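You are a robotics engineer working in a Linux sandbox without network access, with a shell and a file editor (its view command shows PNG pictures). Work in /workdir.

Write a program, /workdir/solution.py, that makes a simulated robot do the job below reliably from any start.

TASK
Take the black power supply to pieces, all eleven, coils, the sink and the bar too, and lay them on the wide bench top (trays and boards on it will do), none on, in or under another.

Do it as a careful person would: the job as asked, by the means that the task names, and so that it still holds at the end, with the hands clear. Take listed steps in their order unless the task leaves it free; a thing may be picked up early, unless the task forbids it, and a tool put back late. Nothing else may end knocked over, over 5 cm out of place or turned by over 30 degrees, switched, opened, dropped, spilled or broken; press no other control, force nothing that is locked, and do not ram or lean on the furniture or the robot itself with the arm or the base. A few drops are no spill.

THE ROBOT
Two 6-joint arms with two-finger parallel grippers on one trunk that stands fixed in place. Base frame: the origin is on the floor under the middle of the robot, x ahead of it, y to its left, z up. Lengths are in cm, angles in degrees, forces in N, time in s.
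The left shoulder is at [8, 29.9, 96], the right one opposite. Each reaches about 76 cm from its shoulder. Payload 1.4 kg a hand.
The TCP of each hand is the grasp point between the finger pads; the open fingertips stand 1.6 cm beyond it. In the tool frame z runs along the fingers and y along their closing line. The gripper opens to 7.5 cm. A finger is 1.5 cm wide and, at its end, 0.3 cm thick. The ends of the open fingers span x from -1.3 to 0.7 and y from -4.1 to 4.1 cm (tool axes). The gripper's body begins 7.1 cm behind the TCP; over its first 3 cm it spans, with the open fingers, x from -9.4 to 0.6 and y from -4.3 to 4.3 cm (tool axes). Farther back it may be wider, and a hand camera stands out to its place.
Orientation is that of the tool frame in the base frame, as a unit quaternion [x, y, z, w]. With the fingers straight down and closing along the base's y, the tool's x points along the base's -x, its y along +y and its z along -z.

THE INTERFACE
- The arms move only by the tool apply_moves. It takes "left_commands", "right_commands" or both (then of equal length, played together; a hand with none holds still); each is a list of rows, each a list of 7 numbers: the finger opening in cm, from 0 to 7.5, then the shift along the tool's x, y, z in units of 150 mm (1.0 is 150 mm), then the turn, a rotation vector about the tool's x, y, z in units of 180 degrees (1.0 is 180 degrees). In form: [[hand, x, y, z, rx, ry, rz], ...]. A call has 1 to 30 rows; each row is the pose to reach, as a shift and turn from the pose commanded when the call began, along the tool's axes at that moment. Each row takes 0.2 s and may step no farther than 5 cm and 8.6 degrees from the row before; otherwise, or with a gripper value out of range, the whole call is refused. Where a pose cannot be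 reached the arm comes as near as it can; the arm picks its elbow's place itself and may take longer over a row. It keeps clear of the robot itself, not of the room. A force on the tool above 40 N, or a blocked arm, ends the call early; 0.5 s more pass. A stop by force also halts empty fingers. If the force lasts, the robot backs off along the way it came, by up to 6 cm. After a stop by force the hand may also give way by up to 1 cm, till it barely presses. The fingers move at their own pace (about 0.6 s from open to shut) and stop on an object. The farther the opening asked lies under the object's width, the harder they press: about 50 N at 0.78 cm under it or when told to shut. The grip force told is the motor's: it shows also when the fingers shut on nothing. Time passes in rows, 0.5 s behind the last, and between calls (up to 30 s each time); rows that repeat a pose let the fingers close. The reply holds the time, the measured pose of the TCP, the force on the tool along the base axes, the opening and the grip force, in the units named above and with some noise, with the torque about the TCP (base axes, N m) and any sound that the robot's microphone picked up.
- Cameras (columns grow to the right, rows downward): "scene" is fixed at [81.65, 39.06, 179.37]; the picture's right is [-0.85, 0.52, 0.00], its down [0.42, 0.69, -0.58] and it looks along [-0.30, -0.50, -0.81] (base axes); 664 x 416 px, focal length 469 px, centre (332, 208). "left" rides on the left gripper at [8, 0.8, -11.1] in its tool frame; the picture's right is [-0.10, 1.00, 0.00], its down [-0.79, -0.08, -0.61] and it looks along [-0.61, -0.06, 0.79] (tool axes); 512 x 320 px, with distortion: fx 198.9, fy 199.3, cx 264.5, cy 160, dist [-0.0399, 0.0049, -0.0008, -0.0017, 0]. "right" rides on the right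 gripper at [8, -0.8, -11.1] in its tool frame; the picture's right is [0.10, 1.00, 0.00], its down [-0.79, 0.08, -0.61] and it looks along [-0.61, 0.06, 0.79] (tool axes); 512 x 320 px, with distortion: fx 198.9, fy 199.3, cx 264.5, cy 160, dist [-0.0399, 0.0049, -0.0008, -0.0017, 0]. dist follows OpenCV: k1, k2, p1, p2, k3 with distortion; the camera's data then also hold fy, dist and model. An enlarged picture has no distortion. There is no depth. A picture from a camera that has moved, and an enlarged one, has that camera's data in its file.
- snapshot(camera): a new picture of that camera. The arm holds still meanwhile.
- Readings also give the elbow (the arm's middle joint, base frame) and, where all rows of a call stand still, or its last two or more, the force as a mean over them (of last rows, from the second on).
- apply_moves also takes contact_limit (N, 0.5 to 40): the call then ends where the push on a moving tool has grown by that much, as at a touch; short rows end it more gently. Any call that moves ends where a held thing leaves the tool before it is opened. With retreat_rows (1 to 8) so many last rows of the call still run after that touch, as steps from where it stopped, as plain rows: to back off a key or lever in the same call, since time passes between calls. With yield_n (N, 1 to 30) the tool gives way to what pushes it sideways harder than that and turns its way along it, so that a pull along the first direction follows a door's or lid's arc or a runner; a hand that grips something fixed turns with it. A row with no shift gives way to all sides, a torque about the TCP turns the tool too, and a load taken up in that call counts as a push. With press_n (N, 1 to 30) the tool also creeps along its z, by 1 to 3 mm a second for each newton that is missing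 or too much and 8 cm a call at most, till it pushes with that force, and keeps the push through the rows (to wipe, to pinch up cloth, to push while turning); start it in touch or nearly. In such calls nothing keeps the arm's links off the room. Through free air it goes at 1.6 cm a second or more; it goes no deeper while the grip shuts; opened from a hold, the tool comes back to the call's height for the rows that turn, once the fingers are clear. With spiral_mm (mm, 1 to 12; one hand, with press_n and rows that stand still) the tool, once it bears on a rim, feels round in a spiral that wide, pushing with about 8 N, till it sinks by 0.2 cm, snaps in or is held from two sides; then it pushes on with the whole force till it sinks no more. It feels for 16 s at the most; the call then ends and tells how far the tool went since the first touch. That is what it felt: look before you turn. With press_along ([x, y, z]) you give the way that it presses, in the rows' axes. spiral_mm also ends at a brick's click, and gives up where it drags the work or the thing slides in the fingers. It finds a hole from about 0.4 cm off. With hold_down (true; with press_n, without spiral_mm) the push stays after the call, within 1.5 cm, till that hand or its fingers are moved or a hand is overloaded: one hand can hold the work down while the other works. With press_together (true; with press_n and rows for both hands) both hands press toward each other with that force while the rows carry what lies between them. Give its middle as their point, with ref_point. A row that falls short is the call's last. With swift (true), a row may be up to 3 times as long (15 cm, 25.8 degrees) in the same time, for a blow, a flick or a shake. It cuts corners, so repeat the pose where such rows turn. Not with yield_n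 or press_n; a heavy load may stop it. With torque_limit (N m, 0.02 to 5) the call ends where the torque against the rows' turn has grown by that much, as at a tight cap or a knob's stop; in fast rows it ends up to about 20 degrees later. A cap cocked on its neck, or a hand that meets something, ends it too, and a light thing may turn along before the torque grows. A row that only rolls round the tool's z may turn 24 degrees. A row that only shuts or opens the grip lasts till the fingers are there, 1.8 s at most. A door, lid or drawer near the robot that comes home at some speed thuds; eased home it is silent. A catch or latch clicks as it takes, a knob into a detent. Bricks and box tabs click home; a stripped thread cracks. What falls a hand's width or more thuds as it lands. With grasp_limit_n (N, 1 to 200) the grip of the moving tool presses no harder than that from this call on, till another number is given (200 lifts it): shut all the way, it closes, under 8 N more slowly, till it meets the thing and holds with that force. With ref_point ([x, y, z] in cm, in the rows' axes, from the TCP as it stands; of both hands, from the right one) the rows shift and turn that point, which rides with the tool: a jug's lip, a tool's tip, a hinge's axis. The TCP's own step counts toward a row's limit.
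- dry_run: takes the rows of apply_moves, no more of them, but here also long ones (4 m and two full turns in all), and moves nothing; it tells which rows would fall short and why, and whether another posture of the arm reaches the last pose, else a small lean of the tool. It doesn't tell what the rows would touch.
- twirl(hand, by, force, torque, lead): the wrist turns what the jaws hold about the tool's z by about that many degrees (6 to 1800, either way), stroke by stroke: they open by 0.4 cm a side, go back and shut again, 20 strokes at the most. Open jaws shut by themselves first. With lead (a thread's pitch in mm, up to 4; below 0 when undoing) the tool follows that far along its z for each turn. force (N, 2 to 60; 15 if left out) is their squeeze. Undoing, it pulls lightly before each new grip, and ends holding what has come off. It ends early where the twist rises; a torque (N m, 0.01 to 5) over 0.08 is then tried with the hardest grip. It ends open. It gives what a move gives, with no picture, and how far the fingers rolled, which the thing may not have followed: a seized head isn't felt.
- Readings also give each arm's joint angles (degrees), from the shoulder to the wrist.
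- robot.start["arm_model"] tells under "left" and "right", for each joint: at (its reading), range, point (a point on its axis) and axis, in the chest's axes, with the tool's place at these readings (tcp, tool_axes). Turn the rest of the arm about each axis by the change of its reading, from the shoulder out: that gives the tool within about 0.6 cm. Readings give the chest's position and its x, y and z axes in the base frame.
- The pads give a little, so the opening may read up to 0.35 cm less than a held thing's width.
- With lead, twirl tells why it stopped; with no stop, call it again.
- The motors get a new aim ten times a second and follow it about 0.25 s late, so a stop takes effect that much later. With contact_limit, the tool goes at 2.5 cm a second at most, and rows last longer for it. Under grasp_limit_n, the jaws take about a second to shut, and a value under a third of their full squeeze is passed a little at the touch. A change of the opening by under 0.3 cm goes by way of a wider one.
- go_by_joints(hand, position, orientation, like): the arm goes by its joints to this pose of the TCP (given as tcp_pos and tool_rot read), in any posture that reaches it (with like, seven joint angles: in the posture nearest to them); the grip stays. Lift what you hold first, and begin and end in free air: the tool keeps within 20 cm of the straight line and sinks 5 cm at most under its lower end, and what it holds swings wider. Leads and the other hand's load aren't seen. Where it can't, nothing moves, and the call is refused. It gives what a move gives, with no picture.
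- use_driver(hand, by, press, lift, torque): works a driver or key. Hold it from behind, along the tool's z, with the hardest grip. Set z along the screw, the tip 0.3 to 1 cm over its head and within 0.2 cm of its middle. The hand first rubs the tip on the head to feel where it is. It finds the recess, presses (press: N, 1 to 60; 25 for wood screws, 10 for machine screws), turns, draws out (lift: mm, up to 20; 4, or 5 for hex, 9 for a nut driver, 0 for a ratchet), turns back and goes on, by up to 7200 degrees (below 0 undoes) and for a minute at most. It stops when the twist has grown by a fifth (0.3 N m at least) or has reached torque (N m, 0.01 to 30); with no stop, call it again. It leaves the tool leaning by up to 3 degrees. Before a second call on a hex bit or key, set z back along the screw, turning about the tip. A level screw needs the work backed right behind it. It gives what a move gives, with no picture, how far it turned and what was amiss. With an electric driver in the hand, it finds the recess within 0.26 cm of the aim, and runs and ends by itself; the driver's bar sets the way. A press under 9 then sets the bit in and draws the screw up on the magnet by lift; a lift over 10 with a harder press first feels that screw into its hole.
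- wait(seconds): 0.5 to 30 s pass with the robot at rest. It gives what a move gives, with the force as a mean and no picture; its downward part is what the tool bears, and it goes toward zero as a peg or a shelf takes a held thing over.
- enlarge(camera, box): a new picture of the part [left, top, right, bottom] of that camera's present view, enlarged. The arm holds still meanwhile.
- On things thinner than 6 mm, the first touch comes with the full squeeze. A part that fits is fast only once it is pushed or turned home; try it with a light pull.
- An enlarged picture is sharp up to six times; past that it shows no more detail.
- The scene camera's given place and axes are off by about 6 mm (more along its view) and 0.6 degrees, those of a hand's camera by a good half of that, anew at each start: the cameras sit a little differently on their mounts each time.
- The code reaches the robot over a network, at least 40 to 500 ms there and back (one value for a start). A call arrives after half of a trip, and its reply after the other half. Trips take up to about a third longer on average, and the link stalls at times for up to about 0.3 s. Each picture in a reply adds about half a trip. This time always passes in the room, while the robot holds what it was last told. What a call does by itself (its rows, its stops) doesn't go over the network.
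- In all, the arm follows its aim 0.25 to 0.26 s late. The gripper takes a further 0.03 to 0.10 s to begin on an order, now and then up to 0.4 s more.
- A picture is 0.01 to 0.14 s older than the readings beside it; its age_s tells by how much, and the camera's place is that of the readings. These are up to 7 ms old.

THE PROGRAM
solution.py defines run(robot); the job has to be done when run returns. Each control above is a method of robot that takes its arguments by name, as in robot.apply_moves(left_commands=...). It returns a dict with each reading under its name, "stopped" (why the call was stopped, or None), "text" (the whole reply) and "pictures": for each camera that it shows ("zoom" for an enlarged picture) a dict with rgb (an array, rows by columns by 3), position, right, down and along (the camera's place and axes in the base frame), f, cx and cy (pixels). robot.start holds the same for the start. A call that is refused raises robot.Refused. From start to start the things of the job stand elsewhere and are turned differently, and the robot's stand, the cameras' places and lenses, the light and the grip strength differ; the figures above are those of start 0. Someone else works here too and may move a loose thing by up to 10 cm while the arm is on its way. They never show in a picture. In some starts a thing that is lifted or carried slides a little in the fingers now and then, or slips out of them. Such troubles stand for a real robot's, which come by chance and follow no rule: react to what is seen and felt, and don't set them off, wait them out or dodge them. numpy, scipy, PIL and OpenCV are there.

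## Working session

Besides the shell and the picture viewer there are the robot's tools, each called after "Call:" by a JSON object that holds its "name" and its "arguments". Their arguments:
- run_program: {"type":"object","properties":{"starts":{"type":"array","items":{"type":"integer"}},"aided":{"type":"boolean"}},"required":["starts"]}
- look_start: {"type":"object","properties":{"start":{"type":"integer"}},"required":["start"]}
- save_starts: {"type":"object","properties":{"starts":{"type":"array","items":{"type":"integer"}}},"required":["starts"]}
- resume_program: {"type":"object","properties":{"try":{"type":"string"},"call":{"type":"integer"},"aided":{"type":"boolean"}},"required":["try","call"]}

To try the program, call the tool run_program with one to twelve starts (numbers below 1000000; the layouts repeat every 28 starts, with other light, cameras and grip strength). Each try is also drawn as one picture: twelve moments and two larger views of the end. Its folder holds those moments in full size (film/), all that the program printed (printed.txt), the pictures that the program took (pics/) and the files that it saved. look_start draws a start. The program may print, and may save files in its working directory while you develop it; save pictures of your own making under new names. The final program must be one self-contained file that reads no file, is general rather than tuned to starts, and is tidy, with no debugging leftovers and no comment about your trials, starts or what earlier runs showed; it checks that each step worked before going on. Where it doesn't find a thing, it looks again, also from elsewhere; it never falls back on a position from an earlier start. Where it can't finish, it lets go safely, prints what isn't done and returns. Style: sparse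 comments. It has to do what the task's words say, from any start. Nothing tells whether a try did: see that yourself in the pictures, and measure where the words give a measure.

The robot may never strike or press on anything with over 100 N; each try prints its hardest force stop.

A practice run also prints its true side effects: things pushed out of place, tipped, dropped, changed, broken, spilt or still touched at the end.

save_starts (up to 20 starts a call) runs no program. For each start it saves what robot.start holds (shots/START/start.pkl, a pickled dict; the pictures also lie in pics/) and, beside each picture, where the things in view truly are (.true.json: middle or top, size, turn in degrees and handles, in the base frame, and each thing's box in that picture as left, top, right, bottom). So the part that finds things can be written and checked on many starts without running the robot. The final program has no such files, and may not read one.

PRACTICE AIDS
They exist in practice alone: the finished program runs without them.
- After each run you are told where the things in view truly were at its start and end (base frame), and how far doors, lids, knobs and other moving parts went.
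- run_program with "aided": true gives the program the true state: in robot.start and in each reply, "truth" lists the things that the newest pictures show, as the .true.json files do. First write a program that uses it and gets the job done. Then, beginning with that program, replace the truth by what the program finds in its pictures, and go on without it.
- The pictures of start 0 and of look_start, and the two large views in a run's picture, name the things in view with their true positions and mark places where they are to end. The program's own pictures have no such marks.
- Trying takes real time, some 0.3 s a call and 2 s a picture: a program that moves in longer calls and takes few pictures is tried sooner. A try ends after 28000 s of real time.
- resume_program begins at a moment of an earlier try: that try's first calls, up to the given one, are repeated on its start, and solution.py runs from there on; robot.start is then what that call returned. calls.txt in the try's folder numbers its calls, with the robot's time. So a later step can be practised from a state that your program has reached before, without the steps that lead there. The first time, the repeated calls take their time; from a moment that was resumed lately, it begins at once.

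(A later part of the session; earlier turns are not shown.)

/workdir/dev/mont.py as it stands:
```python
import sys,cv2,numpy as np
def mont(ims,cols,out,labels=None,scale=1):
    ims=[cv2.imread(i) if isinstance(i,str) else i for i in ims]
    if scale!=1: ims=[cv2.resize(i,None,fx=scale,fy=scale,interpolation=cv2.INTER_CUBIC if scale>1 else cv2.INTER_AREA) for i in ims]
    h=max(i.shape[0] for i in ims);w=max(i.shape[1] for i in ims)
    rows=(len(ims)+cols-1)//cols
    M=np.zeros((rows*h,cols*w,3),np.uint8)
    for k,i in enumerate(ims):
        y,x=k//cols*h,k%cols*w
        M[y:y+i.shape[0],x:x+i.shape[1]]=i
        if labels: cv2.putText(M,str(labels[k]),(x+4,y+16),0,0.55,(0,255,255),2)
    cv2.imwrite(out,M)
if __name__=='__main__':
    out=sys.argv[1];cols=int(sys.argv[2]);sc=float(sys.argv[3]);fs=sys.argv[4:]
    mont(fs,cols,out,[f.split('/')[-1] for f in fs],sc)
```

```bash
cd /workdir; sed -n 1,300p src/d_job.py
```

```text
# The finger pads' place in the supply's frame, the hand's turn against it, its lean, its opening, the piece's width.
GRIPS = {
    "fan": ((-3.1, -5.5, 6.9), 0, 15, 4.2, 2.4),
    "bar": ((4.3, -3.6, 6.2), 90, 20, 5.2, 3.8),
    "sink": ((4.2, 2.0, 5.0), 90, 20, 2.5, 1.15),
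    "coils": ((4.3, -3.5, 3.9), 90, 20, 6.0, 4.7),
    "core": ((4.3, -3.6, 4.1), 90, 20, 5.2, 3.7),
    "board": ((0, 2.0, 3.1), 90, 22, 4.8, 3.3),
}
# Ways up that clear the tabs of the chassis.
WAYS_OUT = {"coils": [(0, 0.2, 4.3), (0, 0.7, 5.3)], "board": [(0, -1, 4.5)]}
# Where the right hand holds the supply down, from which way, and how hard.
ON_BOARD = ((5.8, 2, 1.0), 177, 15)
ON_FLOOR = ((4.3, -3.25, 0.2), 152, 22)
TAB = (0, 0, 10.0)
WALL = (2.5, -6.9, 7.7)


def carried_points(p, R, load, width):
    """Points of the load and of the lower part of the hand, from the TCP."""
    body = load[0] + lattice((0, 1, 7), (0, 1, 7)) @ [load[2] - load[0], load[4] - load[0]]
    tool = np.vstack([hand_points(w, 1.5) for w in (width / 2, width + 1.6)]) @ R.T
    return np.vstack([body, load]) - p, np.unique(tool[tool[:, 2] < 11], axis=0)


class Job:
    def __init__(self, robot):
        self.belief = Filter()
        self.left, self.right = (Arm(robot, name, self.belief) for name in ("left", "right"))
        self.left.other, self.right.other = self.right, self.left
        self.bench = Bench()
        self.todo = ["far screw", "near screw", "hood", "fan", "bar", "sink", "coils", "second coil", "core", "board"]
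        self.turned = dict.fromkeys(SCREWS, 0)
        self.work_pose = self.gap = None
        self.holding = None
        self.loose = set()

    @property
    def closed(self):
        return "hood" in self.todo

    def world(self, points):
        R, t = self.belief.supply
        return np.asarray(points, float) @ R.T + t

    def grip_pose(self, point, turn, lean, roll=0, part=PAD):
        R = hand(self.belief.x[44] + turn, lean, roll)
        return self.world(point) - R @ part, R

    def known(self):
        return [self.world(corners(HOOD if self.closed else SHELL)), *self.bench.laid.values()]

    # Looking

    def measure_hand(self, arm):
        for x, y in ((38, 40), (42, 33), (34, 46), (42, 48), (32, 36)):
            arm.travel([x, y * arm.sign, 93], hand(0, 4), 7.5)
            tip = measure_tips(arm, arm.enlarge([160, 80, 384, 220]))
            if tip is not None:
                arm.tip_seen = tip
                return
        raise Trouble("the fingertips cannot be made out")

    def sight(self, arm, reach=4, turn=8):
        """Finds the supply in a new picture and corrects the filter; False where it isn't seen."""
        belief = self.belief
        pic = arm.photo(self.world(corners(SHELL)), 6 + 5 * reach).pic
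        cam, image = belief.predict(arm, pic)[0], brightness(pic)
        turns = np.arange(-turn, turn + 1, 4 if turn < 20 else 6)
        if self.closed:
            score, cam = match_hood(cam, image, reach, turns, 0.15 if reach < 8 else 0.3)
            model = HOOD_EDGES
        else:
            shape = open_supply([n for n in PIECES if n in self.todo])
            score, cam = match_shape(cam, shape, reach, turns, 0.4 if reach < 8 else 0.7)
            model = shape.edges(cam.c)
        seen, fits, info = fit_edges(cam, image, model, np.diag([1.5, 1.5, 1.5, 4, 4, 4]) ** 2, (10, 6, 3, 2, 2))
        noise = np.linalg.inv(info + 1e-3 * np.eye(6))
        share = fits.sum() / max(seen.inside(seen.project(model[0])).sum(), 150)
        note('sight', arm.name[0], 'score %.2f share %.2f surprise %.1f' % (score, share, belief.surprise(arm, seen, noise)), seen.c - belief.predict(arm, pic)[0].c); keep(arm, pic, 'sight', seen=(seen.R, seen.c), todo=list(self.todo))  # DEV
        if share < 0.3 or score < 0.28 and share < 0.6:
            return False
        if belief.surprise(arm, seen, noise) > 25:
            belief.loosen_supply(8, 30)
            if belief.surprise(arm, seen, noise) > 60:
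                return False
        belief.update(arm, seen, noise)
        return True

    def find_supply(self, arm):
        guess = self.belief.x[42:].copy()
        for x, y in ((0, 0), (0, 15), (0, -15), (10, 0), (-10, 0)):
            self.belief.x[42:44] = guess[:2] + [x, y]
            self.belief.loosen_supply(10, 40)
            arm.travel(*arm.viewpoint(self.world(6 * UP), 38), 7.5)
            if self.sight(arm, 24 if self.closed else 15, 180 if self.closed else 48):
                return
        self.belief.x[42:] = guess
        raise Trouble("the supply is not to be seen")

    def look(self, arm, swing=0):
        for _ in range(2):
            arm.travel(*arm.viewpoint(self.world(5 * UP), 27, swing), 7.5)
            if self.sight(arm):
                return
            self.find_supply(arm)
        raise Trouble("the supply cannot be made out")

    def survey(self, arm, y, x=None, swing=0):
        x = self.bench.edge + 15 if x is None else max(x, 32)
        arm.travel(*arm.viewpoint(np.array([x, y, BENCH_Z]), 43, swing), 7.5)
        pic = arm.enlarge([0, 0, 512, 320])
        self.bench.add_view(Camera(pic, *arm.camera_pose(pic)), self.known())
        keep(arm, pic, 'survey', known=self.known(), bare=self.bench.bare.copy())  # DEV

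    def prepare(self):
        for arm in (self.right, self.left):
            self.measure_hand(arm)
        self.belief.x[42:] = 46, 10, -90
        self.find_supply(self.left)
        for swing in (-40, 0, 40):
            self.look(self.left, swing)
        x, y = self.belief.x[42:44]
        for back, swing in ((4, 0), (10, 50), (18, -50), (26, 50)):
            if self.bench.edge is None:
                self.survey(self.left, y + 18, x - back, swing)
        if self.bench.edge is None:
            raise Trouble("the bench's edge is not to be seen")
        x = max(self.bench.edge + 10.3, 42)
        y = max(30 - np.sqrt(max(50.3 ** 2 - (x - 6) ** 2, 200)), 2)
        self.survey(self.left, y - 5, x)
        clutter = self.bench.distance(self.bench.seen & ~self.bench.bare & (self.bench.cells[..., 0] > x - 6))
        spots = np.array([(x, y + k) for k in (0, 3, -3, 6, 9, 12)])
        room = self.bench.at(clutter, spots)
        spot = spots[np.argmax(room >= min(8, room.max()))]
        self.work_pose = np.r_[spot, max(self.left.bearing(spot) - 80, -100)]
        cells = self.bench.cells[self.bench.bare & (self.bench.cells[..., 0] > self.bench.edge + 3.5)]
        area = np.sum((cells[:, 1] > spot[1] + 10) & (norm(cells[:, :2] - [6, 30]) < 56)) * Bench.STEP ** 2
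        self.gap = np.interp(area, (450, 750), (1.8, 2.8))
        note('area', area, self.gap)  # DEV
        note('edge', self.bench.edge, 'work', self.work_pose, room)  # DEV

    # Handling

    def park(self, arm):
        arm.travel([28, 38 * arm.sign, 100], hand(0, 5))

    def hover(self, arm, grip, opening):
        """Brings the hand over a grip on the supply, and looks once more from there."""
        p, R = self.grip_pose(*grip)
        p = p + (FREE_AIR - lowest(p, R)) * UP
        arm.travel(p, arm.leaned(p, R), opening)
        before = self.grip_pose(*grip)[0]
        if not self.sight(arm, 3) or norm(self.grip_pose(*grip)[0] - before) > 2:
            raise Trouble("the supply has moved")
        return self.grip_pose(*grip)

    def descend(self, arm, p, R):
        arm.move([(p + 2.8 * UP, R)], step=2)
        arm.settle(p + 2.8 * UP, R)
        arm.approach(p, R, step=1, hold=1, contact_limit=15)
        if norm(arm.pose()[0] - p) > 1.1 or arm.settle(p, R) > 0.5:
            raise Trouble("something is in the hand's way")

    def close_on(self, arm, width, slack=0.45):
        arm.grip(0)
        if abs(arm.width - width) > slack:
            raise Trouble("the grip missed")

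    def check_hold(self, arm, name, width, stop):
        if arm.width < max(width - 0.5, 0.1) or "left the tool" in (stop or ""):
            raise Trouble(f"the {name} slipped")

    def let_go(self, arm):
        arm.grip(arm.width + 1.6)
        arm.loaded = False
        arm.rise()

    def choose_grip(self, arms, tip, turns, leans, ways):
        """The most upright grip that can be taken along every way (a turn and a shift)."""
        best = (-np.inf,)
        for rank, arm in enumerate(arms):
            for turn in turns:
                for lean in leans:
                    p, R = self.grip_pose(tip, turn, lean)
                    margin = arm.margin(np.array([p + by for _, by in ways]), np.array([rz(a) @ R for a, _ in ways]))
                    merit = min(margin.min(), 12) - lean / 20 - 4 * rank
                    if margin.min() > 0 and merit > best[0]:
                        best = merit, arm, (tip, turn, lean)
        if len(best) == 1:
            raise Trouble("the supply is out of reach")
        return best[1:]

    def arrange(self):
        """Slides the supply to where both arms can work on it."""
        for _ in range(4):
            self.look(self.left)
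            miss = self.work_pose - self.belief.x[42:]
            miss[2] = wrap(miss[2])
            if norm(miss[:2]) < 2.2 and abs(miss[2]) < 7:
                return
            tip = TAB if self.closed else WALL
            lever = self.world(tip) - self.world(np.zeros(3))
            ways = [(t * miss[2], np.r_[t * miss[:2], 0] + rz(t * miss[2]) @ lever - lever)
                    for t in np.linspace(0, 1, 6)]
            above = [(a, by + 3.5 * UP) for a, by in (ways[0], ways[-1])]
            arm, grip = self.choose_grip([self.left, self.right], tip, range(0, 360, 90 if self.closed else 180),
                                         range(0 if self.closed else 20, 61, 10), ways + above)
            note('slide', arm.name, grip, miss)  # DEV
            if arm is self.right:
                self.park(self.left)
                self.look(arm)
            width = 3.15 if grip[1] % 180 else 0.25
            p, R = self.hover(arm, grip, width + 2)
            self.descend(arm, p, R)
            self.close_on(arm, width)
            relief = (8 if self.closed else 2) * UP
            way = [braced(p + by, rz(a) @ R, arm.sign, relief) for a, by in ways]
            arm.move([(*way[0], 0.6), *way[1:], (p + ways[-1][1], rz(miss[2]) @ R, 0.6)], step=1.2, turn=5, hold=2)
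            there, turned = arm.pose()
            angle = to_rv(turned @ R.T)[2]
            self.belief.x[42:] += np.r_[(there - p + lever - rz(angle) @ lever)[:2], angle]
            self.belief.loosen_supply(2, 6)
            self.let_go(arm)
            if arm is self.right:
                self.park(arm)
        raise Trouble("the supply will not slide")

    def hold_down(self, where):
        if self.holding == where:
            return
        self.release()
        self.arrange()
        self.park(self.left)
        arm, (tip, turn, force) = self.right, where
        self.look(arm, 25)
        p, R = self.grip_pose(tip, turn, 55, 90, TIP)
        back = rz(self.belief.x[44] + turn) @ [-5, 0, 3]
        arm.travel(p + back + (FREE_AIR - lowest(p + back, R)) * UP, R, 0)
        arm.move([(p + back, R)], step=2)
        self.holding = "near"
        if not self.sight(arm, 3) or norm(self.grip_pose(tip, turn, 55, 90, TIP)[0] - p) > 2:
            raise Trouble("the supply has moved")
        p, R = self.grip_pose(tip, turn, 55, 90, TIP)
        arm.move([(p + 1.4 * UP, R)], step=1.5)
        arm.settle(p + 1.4 * UP, R, 0.15, 3)
        arm.shift(-1.7 * UP, step=0.5, hold=1)
        touch = arm.pose()[0]
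        pressed = braced(touch - 0.5 * UP, R, arm.sign, -force * UP)
        stop = arm.move([braced(touch - 0.5 * UP, R, arm.sign, -7 * UP), pressed], step=0.7, hold=2)
        note('held', self.belief.supply[0].T @ (touch - p), self.belief.supply[0].T @ (arm.pose()[0] - p), arm.get('ft_force'))  # DEV
        if stop or norm(arm.pose()[0] - p) > 1.3:
            raise Trouble("the supply is not held down")
        self.holding = where

    def release(self):
        if self.holding:
            arm, self.holding = self.right, None
            p, R = arm.pose()
            back = -6 * R[:, 2] * [1, 1, 0] + 3 * UP
            arm.move([(p + 1.2 * UP, R, 1.0), (p + back, R)], step=1.5)
            self.park(arm)

    def rank_spots(self, arm, p, R, load, width, known, gap, near=False):
        """Turns and places that would set the load (its corners, gripped at p, R) on bare bench, the best first."""
        room, heights = self.bench.room(known), self.bench.heights(self.known())
        body, tool = carried_points(p, R, load, width)
        spots = self.bench.cells[::2, ::2][room[::2, ::2] > 1]
        spots = spots[norm(spots[:, :2] - [6, 30 * arm.sign]) < 68]
        if self.holding or "board" in self.todo[1:]:
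            spots = spots[(spots[:, 1] - self.work_pose[1]) * arm.sign > (6 if arm is self.left else 30)]
        options = []
        for turn, tilt in lattice((-150, 150, 31), (0, 12, 2 if gap < 2.3 else 1)):
            T = rz(turn) @ from_rv(-tilt * R[:, 1])
            outline = body @ T.T
            gaps = self.bench.at(room, spots[:, None] + outline).min(1)
            at, gaps = spots[gaps > 1.2] - outline[:, 2].min() * UP, gaps[gaps > 1.2]
            points = at[:, None] + tool @ T.T
            clear = (points[..., 2] > self.bench.at(heights, points)).all(1)
            at, gaps = at[clear], gaps[clear]
            if len(at):
                margins = arm.margin(at + 2 * UP, np.tile(T @ R, (len(at), 1, 1)))
                aside = norm((at[:, None] + outline)[..., :2] - [self.bench.edge, self.work_pose[1]])
                packing = -aside.max(1) if near else np.minimum(aside.min(1), 50)
                twist = np.abs(turn - arm.bearing(at) + arm.bearing(p))
                merit = (3 * np.minimum(gaps, gap) + 0.25 * packing + 0.05 * np.minimum(margins, 12)
                         - twist / 120 - tilt / 50)
                options += [(m, T, spot) for m, spot in zip(merit[margins > 2], at[margins > 2])]
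        return [o[1:] for o in sorted(options, key=lambda o: -o[0])]

    def kept_free(self):
        """A place for the board, the last and the largest piece from inside."""
        if "board" in self.todo[1:]:
            p, R = self.grip_pose(*GRIPS["board"][:3])
            load = self.world(corners(bounds(PIECES["board"])))
            for T, spot in self.rank_spots(self.left, p, R, load, 3.3, self.known(), 2.4, True)[:1]:
                return [spot + (load - p) @ T.T]
        return []
```

```bash
cd /workdir; sed -n 301,600p src/d_job.py; cat dev/hooks2.py
```

```text
    def carry_way(self, arm, points, spot, S):
        """Poses from where the hand is to above the spot, as low as the things on the way allow."""
        (start, now), heights = arm.pose(), self.bench.heights(self.known())
        rest, t = to_rv(S @ now.T)[2], np.linspace(0, 1, 25)
        ps, Rs = start + t[:, None] * (spot - start) * [1, 1, 0], rz((t - 1) * rest) @ S
        at = ps[:, None] + points @ tr(Rs)
        floor = np.maximum(self.bench.at(heights, at) + 1.5, BENCH_Z + 3)
        room = np.minimum.accumulate((at[..., 2] - floor).min(1)[::-1])[::-1]
        ps[:, 2] -= np.maximum(np.r_[0, 0, 0, room[:-3]], 0)
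        return [(q, arm.leaned(q, T)) for q, T in zip(ps[3::3], Rs[3::3])]

    def choose_spot(self, arm, name, p, R, load):
        gap = 4 if name == "hood" else self.gap
        points = np.vstack(carried_points(p, R, load, arm.width)) @ R
        for kept in (self.kept_free() if arm is self.left else [], []):
            spots = self.rank_spots(arm, p, R, load, arm.width, self.known() + kept, gap, name == "board")
            for T, spot in spots[:600:6]:
                way = self.carry_way(arm, points, spot, T @ R)
                if min(arm.margin(q, S) for q, S in way) > 0 and (
                        name != "coils" or self.plan_parting(upright(spot + (load - p) @ T.T), 0.4)):
                    return way, spot, T @ R
        raise Trouble("there is no room on the bench")

    def lay(self, arm, name, p, R, load):
        """Carries what was gripped at p, R to a free spot and sets it down."""
        width, arm.loaded = arm.width, True
        for attempt in range(3):
            height = arm.aim()[0][2]
            way, spot, S = self.choose_spot(arm, name, p, R, load)
            note('lay', name, spot, 'turn', to_rv(S @ R.T)[2])  # DEV
            sag = np.clip(arm.lag(), 0, 3) * UP
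            way = [(q + sag, T) for q, T in way + [(spot + 2.5 * UP, S)]]
            self.check_hold(arm, name, width, arm.move(way, step=2.5))
            self.check_hold(arm, name, width, arm.approach(spot - 0.3 * UP, S, step=0.6, hold=1))
            there, S = arm.pose()
            points = there + (load - p) @ R @ S.T
            note('down', there - spot, arm.get('ft_force'), arm.width)  # DEV
            if there[2] - spot[2] < 1.0 + attempt:
                self.bench.laid[name] = upright(points)
                self.let_go(arm)
                return there, S
            self.bench.laid[f"in the way of the {name} {attempt}"] = points
            top = there + (height - there[2]) * UP
            arm.move([(there + 3 * UP, S), (top, arm.leaned(top, S))], step=1.5)
        raise Trouble(f"the {name} cannot be set down")

    # The steps

    def plan_strokes(self, axis):
        """The lean and the yaws that turn a screw farthest at one stroke."""
        plans = []
        for lean in (15, 25, 35):
            yaws = self.left.bearing(axis) + np.arange(-120, 121, 5)
            R = hand(yaws, lean)
            fine = self.left.margin(axis + 0.5 * UP - R[..., 2], R) > 7
            runs = np.cumsum(~fine)
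            yaws = yaws[fine & (runs == runs[24])]
            if len(yaws) > 10:
                plans.append((np.ptp(yaws) - lean, lean, yaws[0], yaws[-1]))
        if not plans:
            raise Trouble("the screw is out of reach")
        return max(plans)[1:]

    def unscrew(self, name):
        arm, head = self.left, np.r_[SCREWS[name], 9.45]
        self.arrange()
        self.survey(arm, self.work_pose[1] + 28)
        lean, first, last = self.plan_strokes(self.world(head))
        middle = (first + last) / 2
        note('strokes', lean, first, last)  # DEV
        self.descend(arm, *self.hover(arm, (head, middle - self.belief.x[44], lean), 3.2))

        def poses(a, b):
            axis = self.world(head) + min(self.turned[name], 1200) / 360 * 0.08 * UP
            return [(axis - R[:, 2], R) for R in hand(np.linspace(a, b, int(abs(b - a) / 20) + 2)[1:], lean)]

        arm.move(poses(middle, first), turn=25, swift=True)
        while self.turned[name] < 2400:
            arm.settle(*poses(first, first)[0], 0.15)
            self.close_on(arm, 1.2, 0.35)
            if arm.move(poses(first, last), turn=25, swift=True):
                raise Trouble("the screw jams")
            self.turned[name] += last - first
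            if self.turned[name] > 850:
                p, R = arm.pose()
                arm.shift(1.1 * UP, step=0.5)
                note('rise', self.turned[name], arm.pose()[0][2] - p[2])  # DEV
                if arm.pose()[0][2] - p[2] > 0.45:
                    load = self.world(head * [1, 1, 0]) + corners((-0.9, 0.9, -0.9, 0.9, 8.1, 10.3))
                    top = p + 4.5 * UP
                    arm.move([(p + 2 * UP, R), (top, arm.leaned(top, R))], step=0.8)
                    self.close_on(arm, 1.2, 0.35)
                    self.lay(arm, name, p, R, load)
                    return
                arm.shift(-1.1 * UP, step=0.5)
            arm.grip(3.2)
            arm.move(poses(last, first), turn=25, swift=True)
        raise Trouble("the screw does not come out")

    def lift_hood(self):
        self.park(self.left)
        for swing in (-25, 25, 0):
            self.look(self.right, swing)
        for y in (-22, -42):
            self.survey(self.right, y)
        arm, grip = self.choose_grip([self.right, self.left], TAB, (0, 90, 180, 270), range(10, 71, 5),
                                     [(0, k * UP) for k in (0, 5, 11.5)])
        note('hood', arm.name, grip)  # DEV
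        if arm is self.left:
            self.park(self.right)
        self.look(arm)
        width = 3.15 if grip[1] % 180 else 0.25
        p, R = self.hover(arm, grip, width + 2.4)
        self.descend(arm, p, R)
        self.close_on(arm, width, 0.2 + width / 10)
        load = self.world(corners(HOOD))
        p, R = arm.pose()
        self.belief.loosen_supply(0.5, 2)
        arm.loaded = True
        for height in (2, 4.5, 7.5, 10, 10.4):
            stop = arm.approach(p + height * UP, R, step=0.7, hold=1)
            note('hood up', arm.pose()[0] - p, to_rv(arm.pose()[1] @ R.T), arm.get('ft_force'), arm.width)  # DEV
            self.check_hold(arm, "hood", width, stop)
        if arm.pose()[0][2] < p[2] + 9:
            raise Trouble("the hood does not come off")
        self.lay(arm, "hood", p, R, load)
        self.park(arm)

    def pull(self, arm, name):
        start, slack, width = arm.pose(), arm.lag(), arm.width
        for rise in (2.8, 1.2, 1.2, 1.2, 1.2, 1.2):
            stop = arm.shift(rise * UP, step=0.3, hold=1)
            note('pull', arm.lag() - slack, arm.pose()[0][2] - start[0][2], arm.get('ft_force'), arm.width)  # DEV
            if "pop" in arm.reply["text"]:
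                self.loose.add(name)
            if stop and "right hand" in stop:
                self.holding = "near"
            self.check_hold(arm, name, width, stop)
            if arm.pose()[0][2] > start[0][2] + 1.2 and (name in self.loose or arm.lag() - slack < 1.2):
                return
        arm.move([start], step=0.5)
        raise Trouble(f"the {name} does not come loose")

    def take_out(self, name):
        arm, (*grip, opening, width) = self.left, GRIPS[name]
        self.hold_down(ON_FLOOR if name == "board" else ON_BOARD)
        self.survey(arm, self.work_pose[1] + 28)
        self.look(arm, 20)
        p, R = self.hover(arm, grip, opening)
        self.descend(arm, p, R)
        self.close_on(arm, width)
        p, R = arm.pose()
        load = self.world(corners(bounds(PIECES[name])))
        self.pull(arm, name)
        self.belief.loosen_supply(0.3, 1)
        if name == "board":
            self.release()
        way = WAYS_OUT.get(name, [(0, 0, 0)])
        way = [p + self.belief.supply[0] @ by for by in way + [(*way[-1][:2], BENCH_Z + 10 - load[:, 2].min())]]
        way = [q for q in way[:-1] if q[2] > arm.aim()[0][2]] + way[-1:]
        stop = arm.move([(q, R) for q in way[:-1]] + [(way[-1], arm.leaned(way[-1], R))], step=0.9)
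        self.check_hold(arm, name, width, stop)
        self.lay(arm, name, p, R, load)

    def locate(self, arm, box, shape, reach, turns, step=0.2):
        """Where the shape, expected in the box, is seen from where the hand is."""
        cam = arm.photo(box, 10 + 8 * reach)
        axes, middle = box_axes(box)[0], np.r_[box.mean(0)[:2], box[:, 2].min()]
        R = rz(np.degrees(np.arctan2(axes[0, 1], axes[0, 0])))
        score, seen = match_shape(cam.into(R, middle), shape, reach, turns, step)
        R = cam.R.T @ seen.R
        found = (corners(bounds(shape.boxes)) - seen.c) @ R.T + cam.c
        note('locate %.2f' % score, found.mean(0) - box.mean(0), to_rv(R)[2]); keep(arm, cam.pic, 'locate', seen=(seen.R, seen.c), shape=shape.__dict__)  # DEV
        return score, found

    def plan_pick(self, box, obstacles, spare=0.05):
        """The best grip on a loose box: its merit, the hand's pose and the width; or None."""
        axes, size = box_axes(box)
        point = np.r_[box.mean(0)[:2], max(box[:, 2].max() - 1.0, box[:, 2].min() + 1.15)]
        obstacles = [b for b in obstacles if norm(b.mean(0) - point) < 24]
        grips = []
        for k in np.nonzero(size[:2] < 6)[0]:
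            tool = np.vstack([hand_points(size[k] + gap, 0.8) for gap in (-0.3, 1.4)])
            yaw = np.degrees(np.arctan2(axes[k, 1], axes[k, 0]))
            for turn, lean, aside in lattice((-90, 90, 2), (0, 40, 5), (-0.35, 0.35, 3)):
                R = hand(yaw + turn, lean)
                p = point + aside * axes[1 - k] - R @ PAD
                margin = self.left.margin(np.array([p, p + 3 * UP]), np.array([R, R])).min()
                if margin > 5 * spare:
                    room = clearance(p + tool @ R.T + np.arange(0, 6, 0.8)[:, None, None] * UP, obstacles).min()
                    merit = 10 * min(room, 0.6) + 0.2 * min(margin, 12) - abs(lean - 15) / 30 - abs(aside)
                    if room > spare:
                        grips.append((merit, p, R, size[k]))
        return max(grips, key=lambda g: g[0], default=None)

    def plan_parting(self, pair, spare=0.05):
        """The best grip on one coil of the pair, that coil's box and the other's; or None."""
        half = (pair[2] - pair[0]) / 2
        halves = [pair - np.outer([0, 0, 1, 1] * 2, half), pair + np.outer([1, 1, 0, 0] * 2, half)]
        others = [box for name, box in self.bench.laid.items() if name != "coils"] + self.known()[:1]
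        plans = [(self.plan_pick(a, others + [b], spare), a, b) for a, b in (halves, halves[::-1])]
        return max((plan for plan in plans if plan[0]), key=lambda plan: plan[0][0], default=None)

    def part_coils(self):
        arm, pair = self.left, self.bench.laid["coils"]
        shape = Shape(np.array(PIECES["coils"]) - [4.3, 4.3, -3.6, -3.6, 1.4, 1.4],
                      [e for x in (-1.25, 1.25) for e in outline(x - 0.62, x + 0.62, -1.15, 1.15, 3.7)])
        for _ in range(4):
            score, pair = self.locate(arm, pair, shape, 2, range(-12, 13, 4))
            if score < 0.3:
                raise Trouble("the coils are not where they were put")
            plan = self.plan_parting(pair)
            if plan is None:
                raise Trouble("the coils cannot be got at")
            (_, p, R, width), taken, left = plan
            if norm(arm.pose()[0] - p - 4 * UP) < 2.5 and abs(to_rv(R @ arm.pose()[1].T)[2]) < 20:
                break
            top = p + (FREE_AIR - lowest(p, R)) * UP
            arm.travel(top, arm.leaned(top, R), width + 1.4)
            arm.move([(p + 4 * UP, arm.leaned(p + 4 * UP, R))])
        self.descend(arm, p, R)
        self.close_on(arm, width)
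        p, R = arm.pose()
        self.bench.laid["coils"] = left
        top = p + 9.5 * UP
        arm.move([(p + 3 * UP, R, 0.8), (top, arm.leaned(top, R))], step=1.5)
        self.lay(arm, "second coil", p, R, taken)

    def step(self, name):
        if name in SCREWS:
            self.unscrew(name)
        elif name == "hood":
            self.lift_hood()
        elif name in GRIPS:
            self.take_out(name)
        else:
            self.part_coils()

    def back_off(self):
        """Puts down what a hand still holds, and takes both hands clear."""
        for arm in (self.left, self.right):
            if arm is self.right and self.holding:
                self.release()
                continue
            if arm.opening == 0 and arm.width > 0.1:
                arm.move([arm.pose()], step=0.6)
                if arm.loaded:
                    arm.shift(-min(lowest(*arm.pose()) - BENCH_Z, 14) * UP, step=0.5, contact_limit=6)
            arm.loaded = False
            if arm.opening == 0:
                arm.grip(arm.width + 1.4)
            self.park(arm)


def run(robot):
    job = Job(robot)
    setbacks = 0
    while job.todo and setbacks < 8:
        try:
            if job.work_pose is None:
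                job.prepare()
            job.step(job.todo[0])
            job.todo.pop(0)
        except (Trouble, robot.Refused) as trouble:
            setbacks += 1
            print(f"{job.todo[0]}: {trouble}")
            try:
                job.back_off()
            except (Trouble, robot.Refused):
                break
    try:
        job.back_off()
    except (Trouble, robot.Refused) as trouble:
        print("The hands could not be taken clear:", trouble)
    print("Not done: " + ", ".join(job.todo) if job.todo else "Done.")


# ---- development hooks ----
import pickle, traceback
np.set_printoptions(precision=2, suppress=True, linewidth=220)
LOG = []; SPY = [None]
def note(*a): print('[%d %.0f]' % (SPY[0].n, SPY[0].t), *a)
def keep(a, pic, tag, **kw):
    LOG.append(dict(side=a.name, tag=tag, pic=pic, x=a.belief.x.copy(), P=a.belief.P.copy(), tip=a.tip_seen.copy(), cam=a.camera_pose(pic), n=SPY[0].n, truth=SPY[0].last, **kw))
class Spy:
    def __init__(self, robot):
        self.r=robot;self.start=robot.start;self.Refused=robot.Refused;self.n=0;self.t=0;self.last=robot.start.get('truth')
    def __getattr__(self, k):
        f=getattr(self.r,k)
        def g(**kw):
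            self.n+=1
            r=f(**kw);self.t=r.get('time',self.t);self.last=r.get('truth')
            if k not in('enlarge','snapshot'):
                for l in r['text'].split('\n'):
                    if l and not l.startswith(('left_', 'right_', 'time', 'chest', 'left joints', 'right joints','stops so far')): note('>>', l[:200])
            return r
        return g
_run=run;_step=Job.step;_back=Job.back_off
def snap(job,name):
    st={k:v for k,v in job.__dict__.items() if k not in('left','right')}
    arms={a.name:{k:v for k,v in a.__dict__.items() if k not in('robot','belief','reply','other')} for a in(job.left,job.right)}
    pickle.dump((st['belief'].__dict__,st['bench'].__dict__,{k:v for k,v in st.items() if k not in('belief','bench')},arms),open('state_%d.pkl'%SPY[0].n,'wb'))
def step(self,name):
    note('=====',name,self.belief.x[42:]);snap(self,name)
    if name==STOP: raise KeyboardInterrupt
    try: _step(self,name)
    except Trouble as e:
        note('TROUBLE',e,[f.name+':%d'%f.lineno for f in traceback.extract_tb(e.__traceback__)[1:]],'w',self.left.width,self.right.width);snap(self,name)
        if HALT and any(h in str(e) for h in HALT): halt(self);raise KeyboardInterrupt
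        raise
def halt(job):
    try:
        a=job.left if job.todo[0]!='hood' else job.right;here=a.pose()[0]*[1,1,0]+77*UP
        a.grip(a.width+1.5)
        for t in [job.world(3*UP)]+([here] if norm((here-job.world(3*UP))[:2])>8 else []):
            for sw in(-35,0,35):
                a.travel(*a.viewpoint(t,29,sw),7.5);keep(a,a.photo(t+corners((-11,11,-11,11,-2,5)),5).pic,'stray',todo=list(job.todo))
        snap(job,'')
    except Exception as e: print('halt',e)
Job.step=step
STOP=None;HALT=();RESUME=None
_init=Job.__init__
def init(self,robot):
    if RESUME: robot.start=robot.wait(seconds=.5)
    _init(self,robot)
    if RESUME:
        b,be,st,arms=pickle.load(open(RESUME,'rb'))
        self.belief.__dict__.update(b);self.bench.__dict__.update(be);self.__dict__.update(st)
        for a in(self.left,self.right): a.__dict__.update(arms[a.name])
Job.__init__=init
def run(robot):
    SPY[0]=robot=Spy(robot)
    try: _run(robot)
    except KeyboardInterrupt: pass
    except Exception: traceback.print_exc(file=__import__('sys').stdout)
    finally: pickle.dump(LOG, open('log.pkl', 'wb'))
    note('end');print(' '*2100)
WATCH=None
_play=Arm.play
def play(self,ps,Rs,opening=None,**o):
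    if not(WATCH and self.opening==0 and opening is None and self.width>.1): return _play(self,ps,Rs,opening,**o)
    for i in range(0,len(ps),5):
        s=_play(self,ps[i:i+5],Rs[i:i+5],None,**o);r=self.reply;T=self.robot.snapshot(camera=self.name).get('truth');T=T.get('things',[]) if isinstance(T,dict) else T
        p,R=self.pose()
        note('w',self.width,p,[(np.array(t['centre'])-p,t['yaw'],t['tilt']) for t in T if WATCH in t['name']])
        if s: return s
Arm.play=play
DROPS={};DR={};JOB=[None]
_play2=Arm.play
def play2(self,ps,Rs,opening=None,**o):
    J=JOB[0];name=J.todo[0] if J.todo else None
    if not(name in DR and self.opening==0 and opening is None and self.width>.1 and (self.loaded or name in J.loose) and self is not(J.right if J.holding else None)): return _play2(self,ps,Rs,opening,**o)
    L=np.cumsum(norm(np.diff(np.vstack([self.cmd[0],ps]),axis=0)))
    if L[-1]<DR[name]: DR[name]-=L[-1];return _play2(self,ps,Rs,opening,**o)
    k=int(np.argmax(L>=DR.pop(name)))+1
    _play2(self,ps[:k],Rs[:k],None,**o);note('DROP',name,self.pose()[0]);self.grip(self.width+1.3,3);self.grip(0)
    return 'the held thing left the tool'
Arm.play=play2
_init2=Job.__init__
def init2(self,robot):
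    T=robot.start.get('truth');T=T.get('things',[]) if isinstance(T,dict) else T or []
    _init2(self,robot);JOB[0]=self
    for t in T:
        if t['name']=='black supply hood': DR.update(DROPS.get(tuple(t['centre'][:2]),{}))
    DR.update(DROPS.get('all',{}))
Job.__init__=init2
VIEWS=((-65,33),(0,10),(50,28))
def views(J,a,tag,t=None):
    t=J.world(3*UP) if t is None else t
    for sw,ti in (VIEWS if a is J.left else ((35,30),)):
        a.travel(*a.viewpoint(t,28,sw,ti),7.5);keep(a,a.photo(t+corners((-10,10,-10,10,-3,5)),5).pic,tag,todo=list(J.todo))
_hover=Job.hover;BEFORE=False
def hover(J,arm,grip,opening):
    if BEFORE and J.todo[0] in DR and J.todo[0] in GRIPS and J.holding: views(J,arm,'before')
    return _hover(J,arm,grip,opening)
Job.hover=hover
def halt(J):
    try:
        a=J.left if J.todo[0]!='hood' else J.right;here=a.pose()[0]*[1,1,0]+78*UP
        a.grip(a.width+1.5);a.loaded=False
        if a is J.right: views(J,a,'stray');J.park(a)
        views(J,J.left,'stray')
        if norm((here-J.world(3*UP))[:2])>9 and a is J.left: views(J,a,'stray2',here)
        if a is J.left: J.park(J.left);J.release();views(J,J.right,'stray');J.park(J.right)
        snap(J,'')
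    except Exception as e: traceback.print_exc(file=__import__('sys').stdout)
```

```bash
cd /workdir; ls runs/021_start22 runs/021_start22/film | head -50; sed -n 1,80p runs/021_start22/printed.txt | cut -c1-200; cat dev/seg.sh dev/truth.py dev/tr.sh dev/show.py
```

```text
runs/021_start22:
calls.txt
film
film.png
log.pkl
pics
printed.txt
solution.py
state_102.pkl
state_117.pkl
state_121.pkl
state_136.pkl
state_140.pkl
state_155.pkl
state_159.pkl
state_16.pkl
state_172.pkl
state_176.pkl
state_191.pkl
state_195.pkl
state_210.pkl
state_214.pkl
state_230.pkl
state_98.pkl

runs/021_start22/film:
00_0s.png
01_17s.png
02_40s.png
03_58s.png
04_77s.png
05_99s.png
06_119s.png
07_150s.png
08_180s.png
09_214s.png
10_268s.png
11_306s.png
[6 8] sight l score 0.81 share 0.79 surprise 1.4 [ 4.42 -7.59  0.14]
[8 10] sight l score 0.83 share 0.80 surprise 1.5 [0.32 0.12 0.13]
[10 12] sight l score 0.91 share 0.82 surprise 4.8 [-0.14  0.1   0.08]
[12 14] sight l score 0.94 share 0.81 surprise 1.0 [ 0.04  0.01 -0.07]
[16 19] area 526.75 2.055833333333333
[16 19] edge 42.0 work [  52.3    10.34 -100.  ] [ 9.2  6.2 12.2  3.2  0.5  1. ]
[16 19] ===== far screw [  51.37   10.35 -100.31]
[18 21] sight l score 0.92 share 0.81 surprise 2.4 [0.15 0.01 0.1 ]
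[20 23] strokes 35 -76.74269089378758 43.25730910621242
[22 26] sight l score 0.20 share 0.93 surprise 1.8 [-0.07 -0.07  0.06]
[76 97] rise 960.0 -0.6231853345504845
[84 107] rise 1080.0 -0.5583318692057162
[92 118] rise 1200.0 0.4201168444003258
[94 120] >> heard: thud
[98 125] TROUBLE the grip missed ['step:1287', 'unscrew:1136', 'close_on:925'] w 0.0 7.49
far screw: the grip missed
[102 132] ===== far screw [  51.38   10.41 -100.52]
[104 135] sight l score 0.92 share 0.83 surprise 1.3 [ 0.12  0.07 -0.02]
[106 137] strokes 35 -76.77635688067643 43.22364311932357
[108 140] sight l score 0.22 share 0.99 surprise 1.0 [0.12 0.03 0.05]
[117 150] TROUBLE the grip missed ['step:1287', 'unscrew:1136', 'close_on:925'] w 0.01 7.49
far screw: the grip missed
[121 157] ===== far screw [  51.37   10.44 -100.46]
[123 160] sight l score 0.92 share 0.83 surprise 1.0 [0.1  0.05 0.01]
[125 162] strokes 35 -76.75215592913526 43.247844070864744
[127 165] sight l score 0.25 share 0.99 surprise 1.4 [0.13 0.02 0.06]
[136 175] TROUBLE the grip missed ['step:1287', 'unscrew:1136', 'close_on:925'] w 0.0 7.49
far screw: the grip missed
[140 181] ===== far screw [  51.35   10.46 -100.38]
[142 184] sight l score 0.92 share 0.83 surprise 0.9 [0.06 0.07 0.01]
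[144 187] strokes 35 -76.73596244930721 43.264037550692784
[146 189] sight l score 0.21 share 0.98 surprise 0.4 [0.07 0.03 0.03]
[155 199] TROUBLE the grip missed ['step:1287', 'unscrew:1136', 'close_on:925'] w 0.0 7.49
far screw: the grip missed
[159 206] ===== far screw [  51.34   10.47 -100.37]
[161 209] sight l score 0.92 share 0.82 surprise 0.4 [0.02 0.06 0.03]
[163 211] strokes 35 -76.72584636020571 43.2741536397943
[165 214] sight l score 0.18 share 0.99 surprise 0.2 [0.02 0.01 0.  ]
[172 222] TROUBLE the grip missed ['step:1287', 'unscrew:1136', 'close_on:925'] w 0.02 7.49
far screw: the grip missed
[176 229] ===== far screw [  51.33   10.48 -100.39]
[178 232] sight l score 0.92 share 0.83 surprise 0.5 [0.03 0.05 0.02]
[180 234] strokes 35 -76.71785270361073 43.282147296389276
[182 237] sight l score 0.24 share 0.99 surprise 0.1 [0.01 0.01 0.03]
[191 247] TROUBLE the grip missed ['step:1287', 'unscrew:1136', 'close_on:925'] w 0.0 7.49
far screw: the grip missed
[195 254] ===== far screw [  51.32   10.49 -100.4 ]
[197 257] sight l score 0.92 share 0.83 surprise 0.3 [0.05 0.03 0.02]
[199 259] strokes 35 -76.71485599369844 43.285144006301564
[201 262] sight l score 0.20 share 0.99 surprise 0.4 [-0.03  0.01  0.03]
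[210 272] TROUBLE the grip missed ['step:1287', 'unscrew:1136', 'close_on:925'] w 0.0 7.49
far screw: the grip missed
[214 279] ===== far screw [  51.33   10.49 -100.44]
[216 282] sight l score 0.92 share 0.82 surprise 0.4 [ 0.03  0.05 -0.  ]
[218 284] strokes 35 -76.71866646789732 43.28133353210268
[220 287] sight l score 0.19 share 1.00 surprise 0.2 [-0.01  0.02 -0.03]
[230 297] TROUBLE the grip missed ['step:1287', 'unscrew:1136', 'close_on:925'] w 0.01 7.49
far screw: the grip missed
Not done: far screw, near screw, hood, fan, bar, sink, coils, second coil, core, board
[236 306] end
                                                                                                                                                                                                        
#!/bin/bash
# seg.sh RUN from to : printed lines between two call numbers
awk -v a=$2 -v b=$3 '/^\[[0-9]+ /{n=substr($1,2)+0} n>=a&&n<=b' runs/$1/printed.txt | sed -E 's/([0-9]\.[0-9]{2})[0-9]+/\1/g' | cut -c1-${4:-170}
import sys,pickle,numpy as np
# truth.py RUN name-part from to
d=pickle.load(open(f'/workdir/runs/{sys.argv[1]}/log.pkl','rb'));last=None
for i,e in enumerate(d):
    if int(sys.argv[3])<=e['n']<=int(sys.argv[4]):
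        T=e['truth'];T=T.get('things',[]) if isinstance(T,dict) else T or []
        l=[(t['name'].split()[-1],t['centre'],t.get('yaw'),t.get('tilt')) for t in T if any(k in t['name'] for k in sys.argv[2].split(','))]
        if l and l!=last: print(i,e['n'],e['tag'],l);last=l
#!/bin/bash
# troubles and notable messages of a run
for d in runs/$1_*; do echo "-- ${d#runs/} $(grep -E '^Done|^Not done' $d/printed.txt | cut -c1-50)"; grep -E "TROUBLE|>>|Error" $d/printed.txt | grep -vE "heard: pop(, pop)?$" | sed -E "s/\['step:[0-9]+', //; s/; the commanded pose.*//; s/'//g; s/, approached as far as the arm can: row [0-9]+//; s/ \(1 is at the shoulder\)//; s/TROUBLE/!/; s/the force on the tool changed by as much as was asked/contact/" | cut -c1-${2:-130} | head -${3:-14}; done
import sys;sys.path.insert(0,'/workdir/dev')
from mont import *
import pickle
# show.py run cols scale tags|slice
d=pickle.load(open(f'/workdir/runs/{sys.argv[1]}/log.pkl','rb'))
d=list(enumerate(d));cols=int(sys.argv[2]);sc=float(sys.argv[3])
for a in sys.argv[4:]:
    if ':' in a: d=eval(f'd[{a}]')
    elif a[0].isdigit(): d=[e for e in d if e[0] in eval(f'[{a}]')]
    else: d=[e for e in d if e[1]['tag'].startswith(tuple(a.split(',')))]
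mont([e['pic']['rgb'][...,::-1].copy() for i,e in d],cols,'/workdir/viz/a.png',[f"{i} {e['tag']}" for i,e in d],sc)
```

```bash
cd /workdir; sed -n 60,100p runs/021_start22/calls.txt | cut -c1-260; cat shots/0/pics/*scene.true.json 2>/dev/null | head -c 5000; ls shots | head; ls shots/0
```

```text
60 75.0 s apply_moves
61 75.8 s apply_moves
62 76.9 s apply_moves
63 79.1 s apply_moves
64 80.1 s apply_moves
65 82.2 s apply_moves
66 83.0 s apply_moves
67 83.9 s apply_moves
68 84.9 s apply_moves
69 87.0 s apply_moves
70 88.0 s apply_moves
71 90.2 s apply_moves
72 91.2 s apply_moves
73 92.2 s apply_moves
74 93.2 s apply_moves
75 95.3 s apply_moves
76 96.6 s apply_moves
77 97.8 s apply_moves
78 98.8 s apply_moves
79 100.9 s apply_moves
80 101.8 s apply_moves
81 102.6 s apply_moves
82 103.6 s apply_moves
83 105.7 s apply_moves
84 107.0 s apply_moves
85 108.2 s apply_moves
86 109.3 s apply_moves
87 111.3 s apply_moves
88 112.2 s apply_moves
89 113.1 s apply_moves
90 114.2 s apply_moves
91 116.2 s apply_moves
92 117.5 s apply_moves
93 118.7 s apply_moves
94 119.8 s apply_moves
95 121.8 s apply_moves
96 122.7 s apply_moves
97 123.5 s apply_moves
98 124.7 s apply_moves
99 125.7 s apply_moves
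100 127.2 s apply_moves
{"time_s": 0.0, "things": [{"name": "wide bench top", "top": [55.0, -7.0, 76.0], "size": [124.0, 38.0], "yaw": -90.0}, {"name": "black supply chassis", "centre": [49.2, 18.3, 80.1], "size": [14.5, 14.0, 8.3], "yaw": -46.0, "tilt": 0, "foot_top_z": [76.0, 84.3], "box": [367, 364, 441, 394]}, {"name": "supply circuit board", "centre": [50.6, 19.7, 78.7], "size": [13.6, 6.8, 3.8], "yaw": -46.0, "tilt": 0, "foot_top_z": [76.8, 80.6], "box": [374, 368, 433, 384]}, {"name": "dusty supply fan", "centre": [43.1, 16.6, 80.2], "size": [8.0, 2.5, 8.0], "yaw": -46.0, "tilt": 0, "foot_top_z": [76.2, 84.2]}, {"name": "black supply hood", "centre": [49.2, 18.3, 81.4], "size": [15.0, 14.0, 10.3], "yaw": -46.0, "tilt": 0, "foot_top_z": [76.3, 86.6], "box": [366, 301, 451, 393]}, {"name": "brass hood screw", "centre": [50.1, 26.2, 84.9], "size": [1.3, 1.3, 2.2], "yaw": -46.0, "tilt": 0, "foot_top_z": [83.8, 86.0], "box": [428, 370, 435, 379]}, {"name": "brass hood screw", "centre": [48.2, 10.4, 84.9], "size": [1.3, 1.3, 2.2], "yaw": -46.0, "tilt": 0, "foot_top_z": [83.8, 86.0], "box": [390, 302, 396, 309]}, {"name": "dust brush", "centre": [65.0, 28.0, 76.8], "size": [22.0, 5.1, 1.7], "yaw": -86.0, "tilt": 0, "foot_top_z": [76.0, 77.7], "handles": [[64.6, 34.4, 76.8]], "box": [330, 379, 374, 416]}, {"name": "thumb screw", "centre": [69.2, 10.0, 84.9], "size": [1.2, 1.2, 1.8], "yaw": -90.0, "tilt": 0, "foot_top_z": [84.0, 85.8], "box": [304, 350, 310, 358]}]}0
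1
10
11
12
13
14
15
16
17
pics
start.pkl
```

```bash
cd /workdir; for d in runs/01[5-9]_* runs/02*; do echo -n "${d#runs/}: "; grep -E " rise |strokes" $d/printed.txt | sed -E 's/.*strokes ([0-9]+) .*/| L\1/; s/.*rise ([0-9]+)\.[0-9]* (-?[0-9]\.[0-9]{2}).*/\1:\2/' | head -14 | tr '\n' ' '; echo; done
```

```text
015_start26: 
016_start26: 
017_start26: 
018_start0: | L35 | L35 | L35 | L35 | L35 | L35 | L35 | L35 
018_start1: | L15 900:0.01 1080:0.79 | L15 880:0.02 1100:0.70 
018_start16: | L15 900:0.10 1080:1.09 | L15 880:0.00 1100:0.65 
018_start18: | L35 880:0.07 990:-4.00 1100:0.83 | L15 880:0.06 1100:1.00 
018_start19: | L15 1000:0.00 1200:1.03 | L15 860:0.10 1075:0.06 1290:0.70 
018_start21: | L35 960:-0.11 1080:-0.22 1200:0.60 | L15 880:0.11 1100:0.61 
018_start22: | L35 | L35 | L35 | L35 | L35 | L35 | L35 | L35 
018_start24: | L35 960:0.04 1080:1.10 | L15 880:0.08 1100:0.74 
018_start25: | L35 880:0.03 990:0.10 1100:0.86 | L15 880:0.01 1100:0.89 
018_start4: | L15 | L15 | L15 | L15 | L15 | L15 | L15 | L15 
018_start8: | L35 | L35 | L35 | L35 880:-0.19 990:-0.34 1100:1.26 | L15 880:0.12 1100:1.01 | L15 1320:0.77 | L15 | L15 
018_start9: | L35 | L35 | L35 880:0.08 990:0.03 1100:0.83 | L15 880:0.04 1100:0.79 | L15 | L15 1320:0.77 | L15 1540:1.00 
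019_start0: | L35 900:0.07 1050:0.09 1200:0.98 | L15 860:0.12 1075:0.08 1290:0.79 
019_start1: | L15 1020:0.02 1190:0.95 | L15 860:0.06 1075:0.07 1290:0.80 
019_start13: | L35 900:0.05 1050:0.10 1200:0.94 | L15 860:0.06 1075:0.06 1290:0.71 
019_start18: | L35 880:0.08 990:0.08 1100:1.01 | L15 860:0.06 1075:0.08 1290:0.62 
019_start21: | L35 960:0.12 1080:1.16 | L15 860:0.03 1075:0.02 1290:0.56 
019_start22: | L35 960:-0.51 1080:-0.58 1200:0.52 | L15 1050:0.12 1260:1.05 
019_start25: | L35 960:0.05 1080:0.05 1200:1.00 | L15 860:0.06 1075:0.10 1290:0.96 
019_start26: | L15 | L15 | L15 | L15 | L15 | L15 | L15 | L15 
019_start4: | L15 | L15 | L15 | L15 | L15 860:0.08 1075:0.12 1290:1.12 | L15 860:0.15 1075:0.12 1290:0.64 
019_start5: | L15 1025:0.06 1230:0.93 | L15 860:0.05 1075:0.08 1290:0.52 
019_start8: | L35 880:-0.24 990:-0.42 1100:0.88 | L15 860:0.13 1075:0.11 1290:1.05 
019_start9: | L35 960:0.05 1080:0.96 | L15 860:0.04 1075:0.06 1290:0.83 
020_start21: 
021_start1: | L15 960:0.02 1120:0.94 | L15 860:0.05 1075:0.04 1290:0.91 
021_start11: | L15 925:0.12 1110:1.19 | L15 860:0.01 1075:0.10 1290:0.72 
021_start12: | L25 960:0.05 1120:0.95 | L15 860:0.13 1075:0.10 1290:0.93 
021_start14: | L35 910:0.19 1040:0.19 1170:0.79 | L15 950:0.06 1140:0.79 
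021_start15: | L35 880:0.02 990:0.00 1100:1.11 | L15 900:0.09 1080:0.14 1260:1.15 
021_start17: | L35 880:0.06 990:0.05 1100:1.03 | L15 1000:0.07 1200:1.04 
021_start18: | L35 880:0.06 990:0.02 1100:0.86 | L15 860:0.05 1075:0.07 1290:0.87 
021_start2: | L15 950:0.09 1140:1.04 | L15 860:0.05 1075:0.05 1290:0.69 
021_start20: | L35 960:0.21 1080:0.62 | L15 1050:0.02 1260:0.82 
021_start22: | L35 960:-0.62 1080:-0.55 1200:0.42 | L35 | L35 | L35 | L35 | L35 | L35 | L35 
021_start26: | L15 950:0.03 1140:0.97 | L15 860:0.08 1075:0.12 1290:1.04 
021_start6: | L15 1020:0.08 1190:1.10 | L15 860:0.07 1075:0.05 1290:0.73 
```

```bash
cd /workdir; cat dev/mont.py; cat > dev/strays.py <<'EOF'
import sys;sys.path.insert(0,'/workdir/dev')
from mont import *
import pickle
ims=[];lab=[]
for r in sys.argv[3:]:
    d=pickle.load(open(f'/workdir/runs/{r}/log.pkl','rb'))
    e=[x for x in d if x['tag'].startswith(tuple(sys.argv[2].split(',')))][:4]
    for x in e: ims.append(x['pic']['rgb'][...,::-1].copy());lab.append(f"{r} {x['todo'][0]}")
    while len(ims)%4: ims.append(ims[-1]*0);lab.append('')
mont(ims,4,'/workdir/viz/a.png',lab,float(sys.argv[1]))
EOF
python3 dev/strays.py 0.75 stray 021_start1 021_start2 021_start6 021_start14
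```

```text
import sys,cv2,numpy as np
def mont(ims,cols,out,labels=None,scale=1):
    ims=[cv2.imread(i) if isinstance(i,str) else i for i in ims]
    if scale!=1: ims=[cv2.resize(i,None,fx=scale,fy=scale,interpolation=cv2.INTER_CUBIC if scale>1 else cv2.INTER_AREA) for i in ims]
    h=max(i.shape[0] for i in ims);w=max(i.shape[1] for i in ims)
    rows=(len(ims)+cols-1)//cols
    M=np.zeros((rows*h,cols*w,3),np.uint8)
    for k,i in enumerate(ims):
        y,x=k//cols*h,k%cols*w
        M[y:y+i.shape[0],x:x+i.shape[1]]=i
        if labels: cv2.putText(M,str(labels[k]),(x+4,y+16),0,0.55,(0,255,255),2)
    cv2.imwrite(out,M)
if __name__=='__main__':
    out=sys.argv[1];cols=int(sys.argv[2]);sc=float(sys.argv[3]);fs=sys.argv[4:]
    mont(fs,cols,out,[f.split('/')[-1] for f in fs],sc)
```

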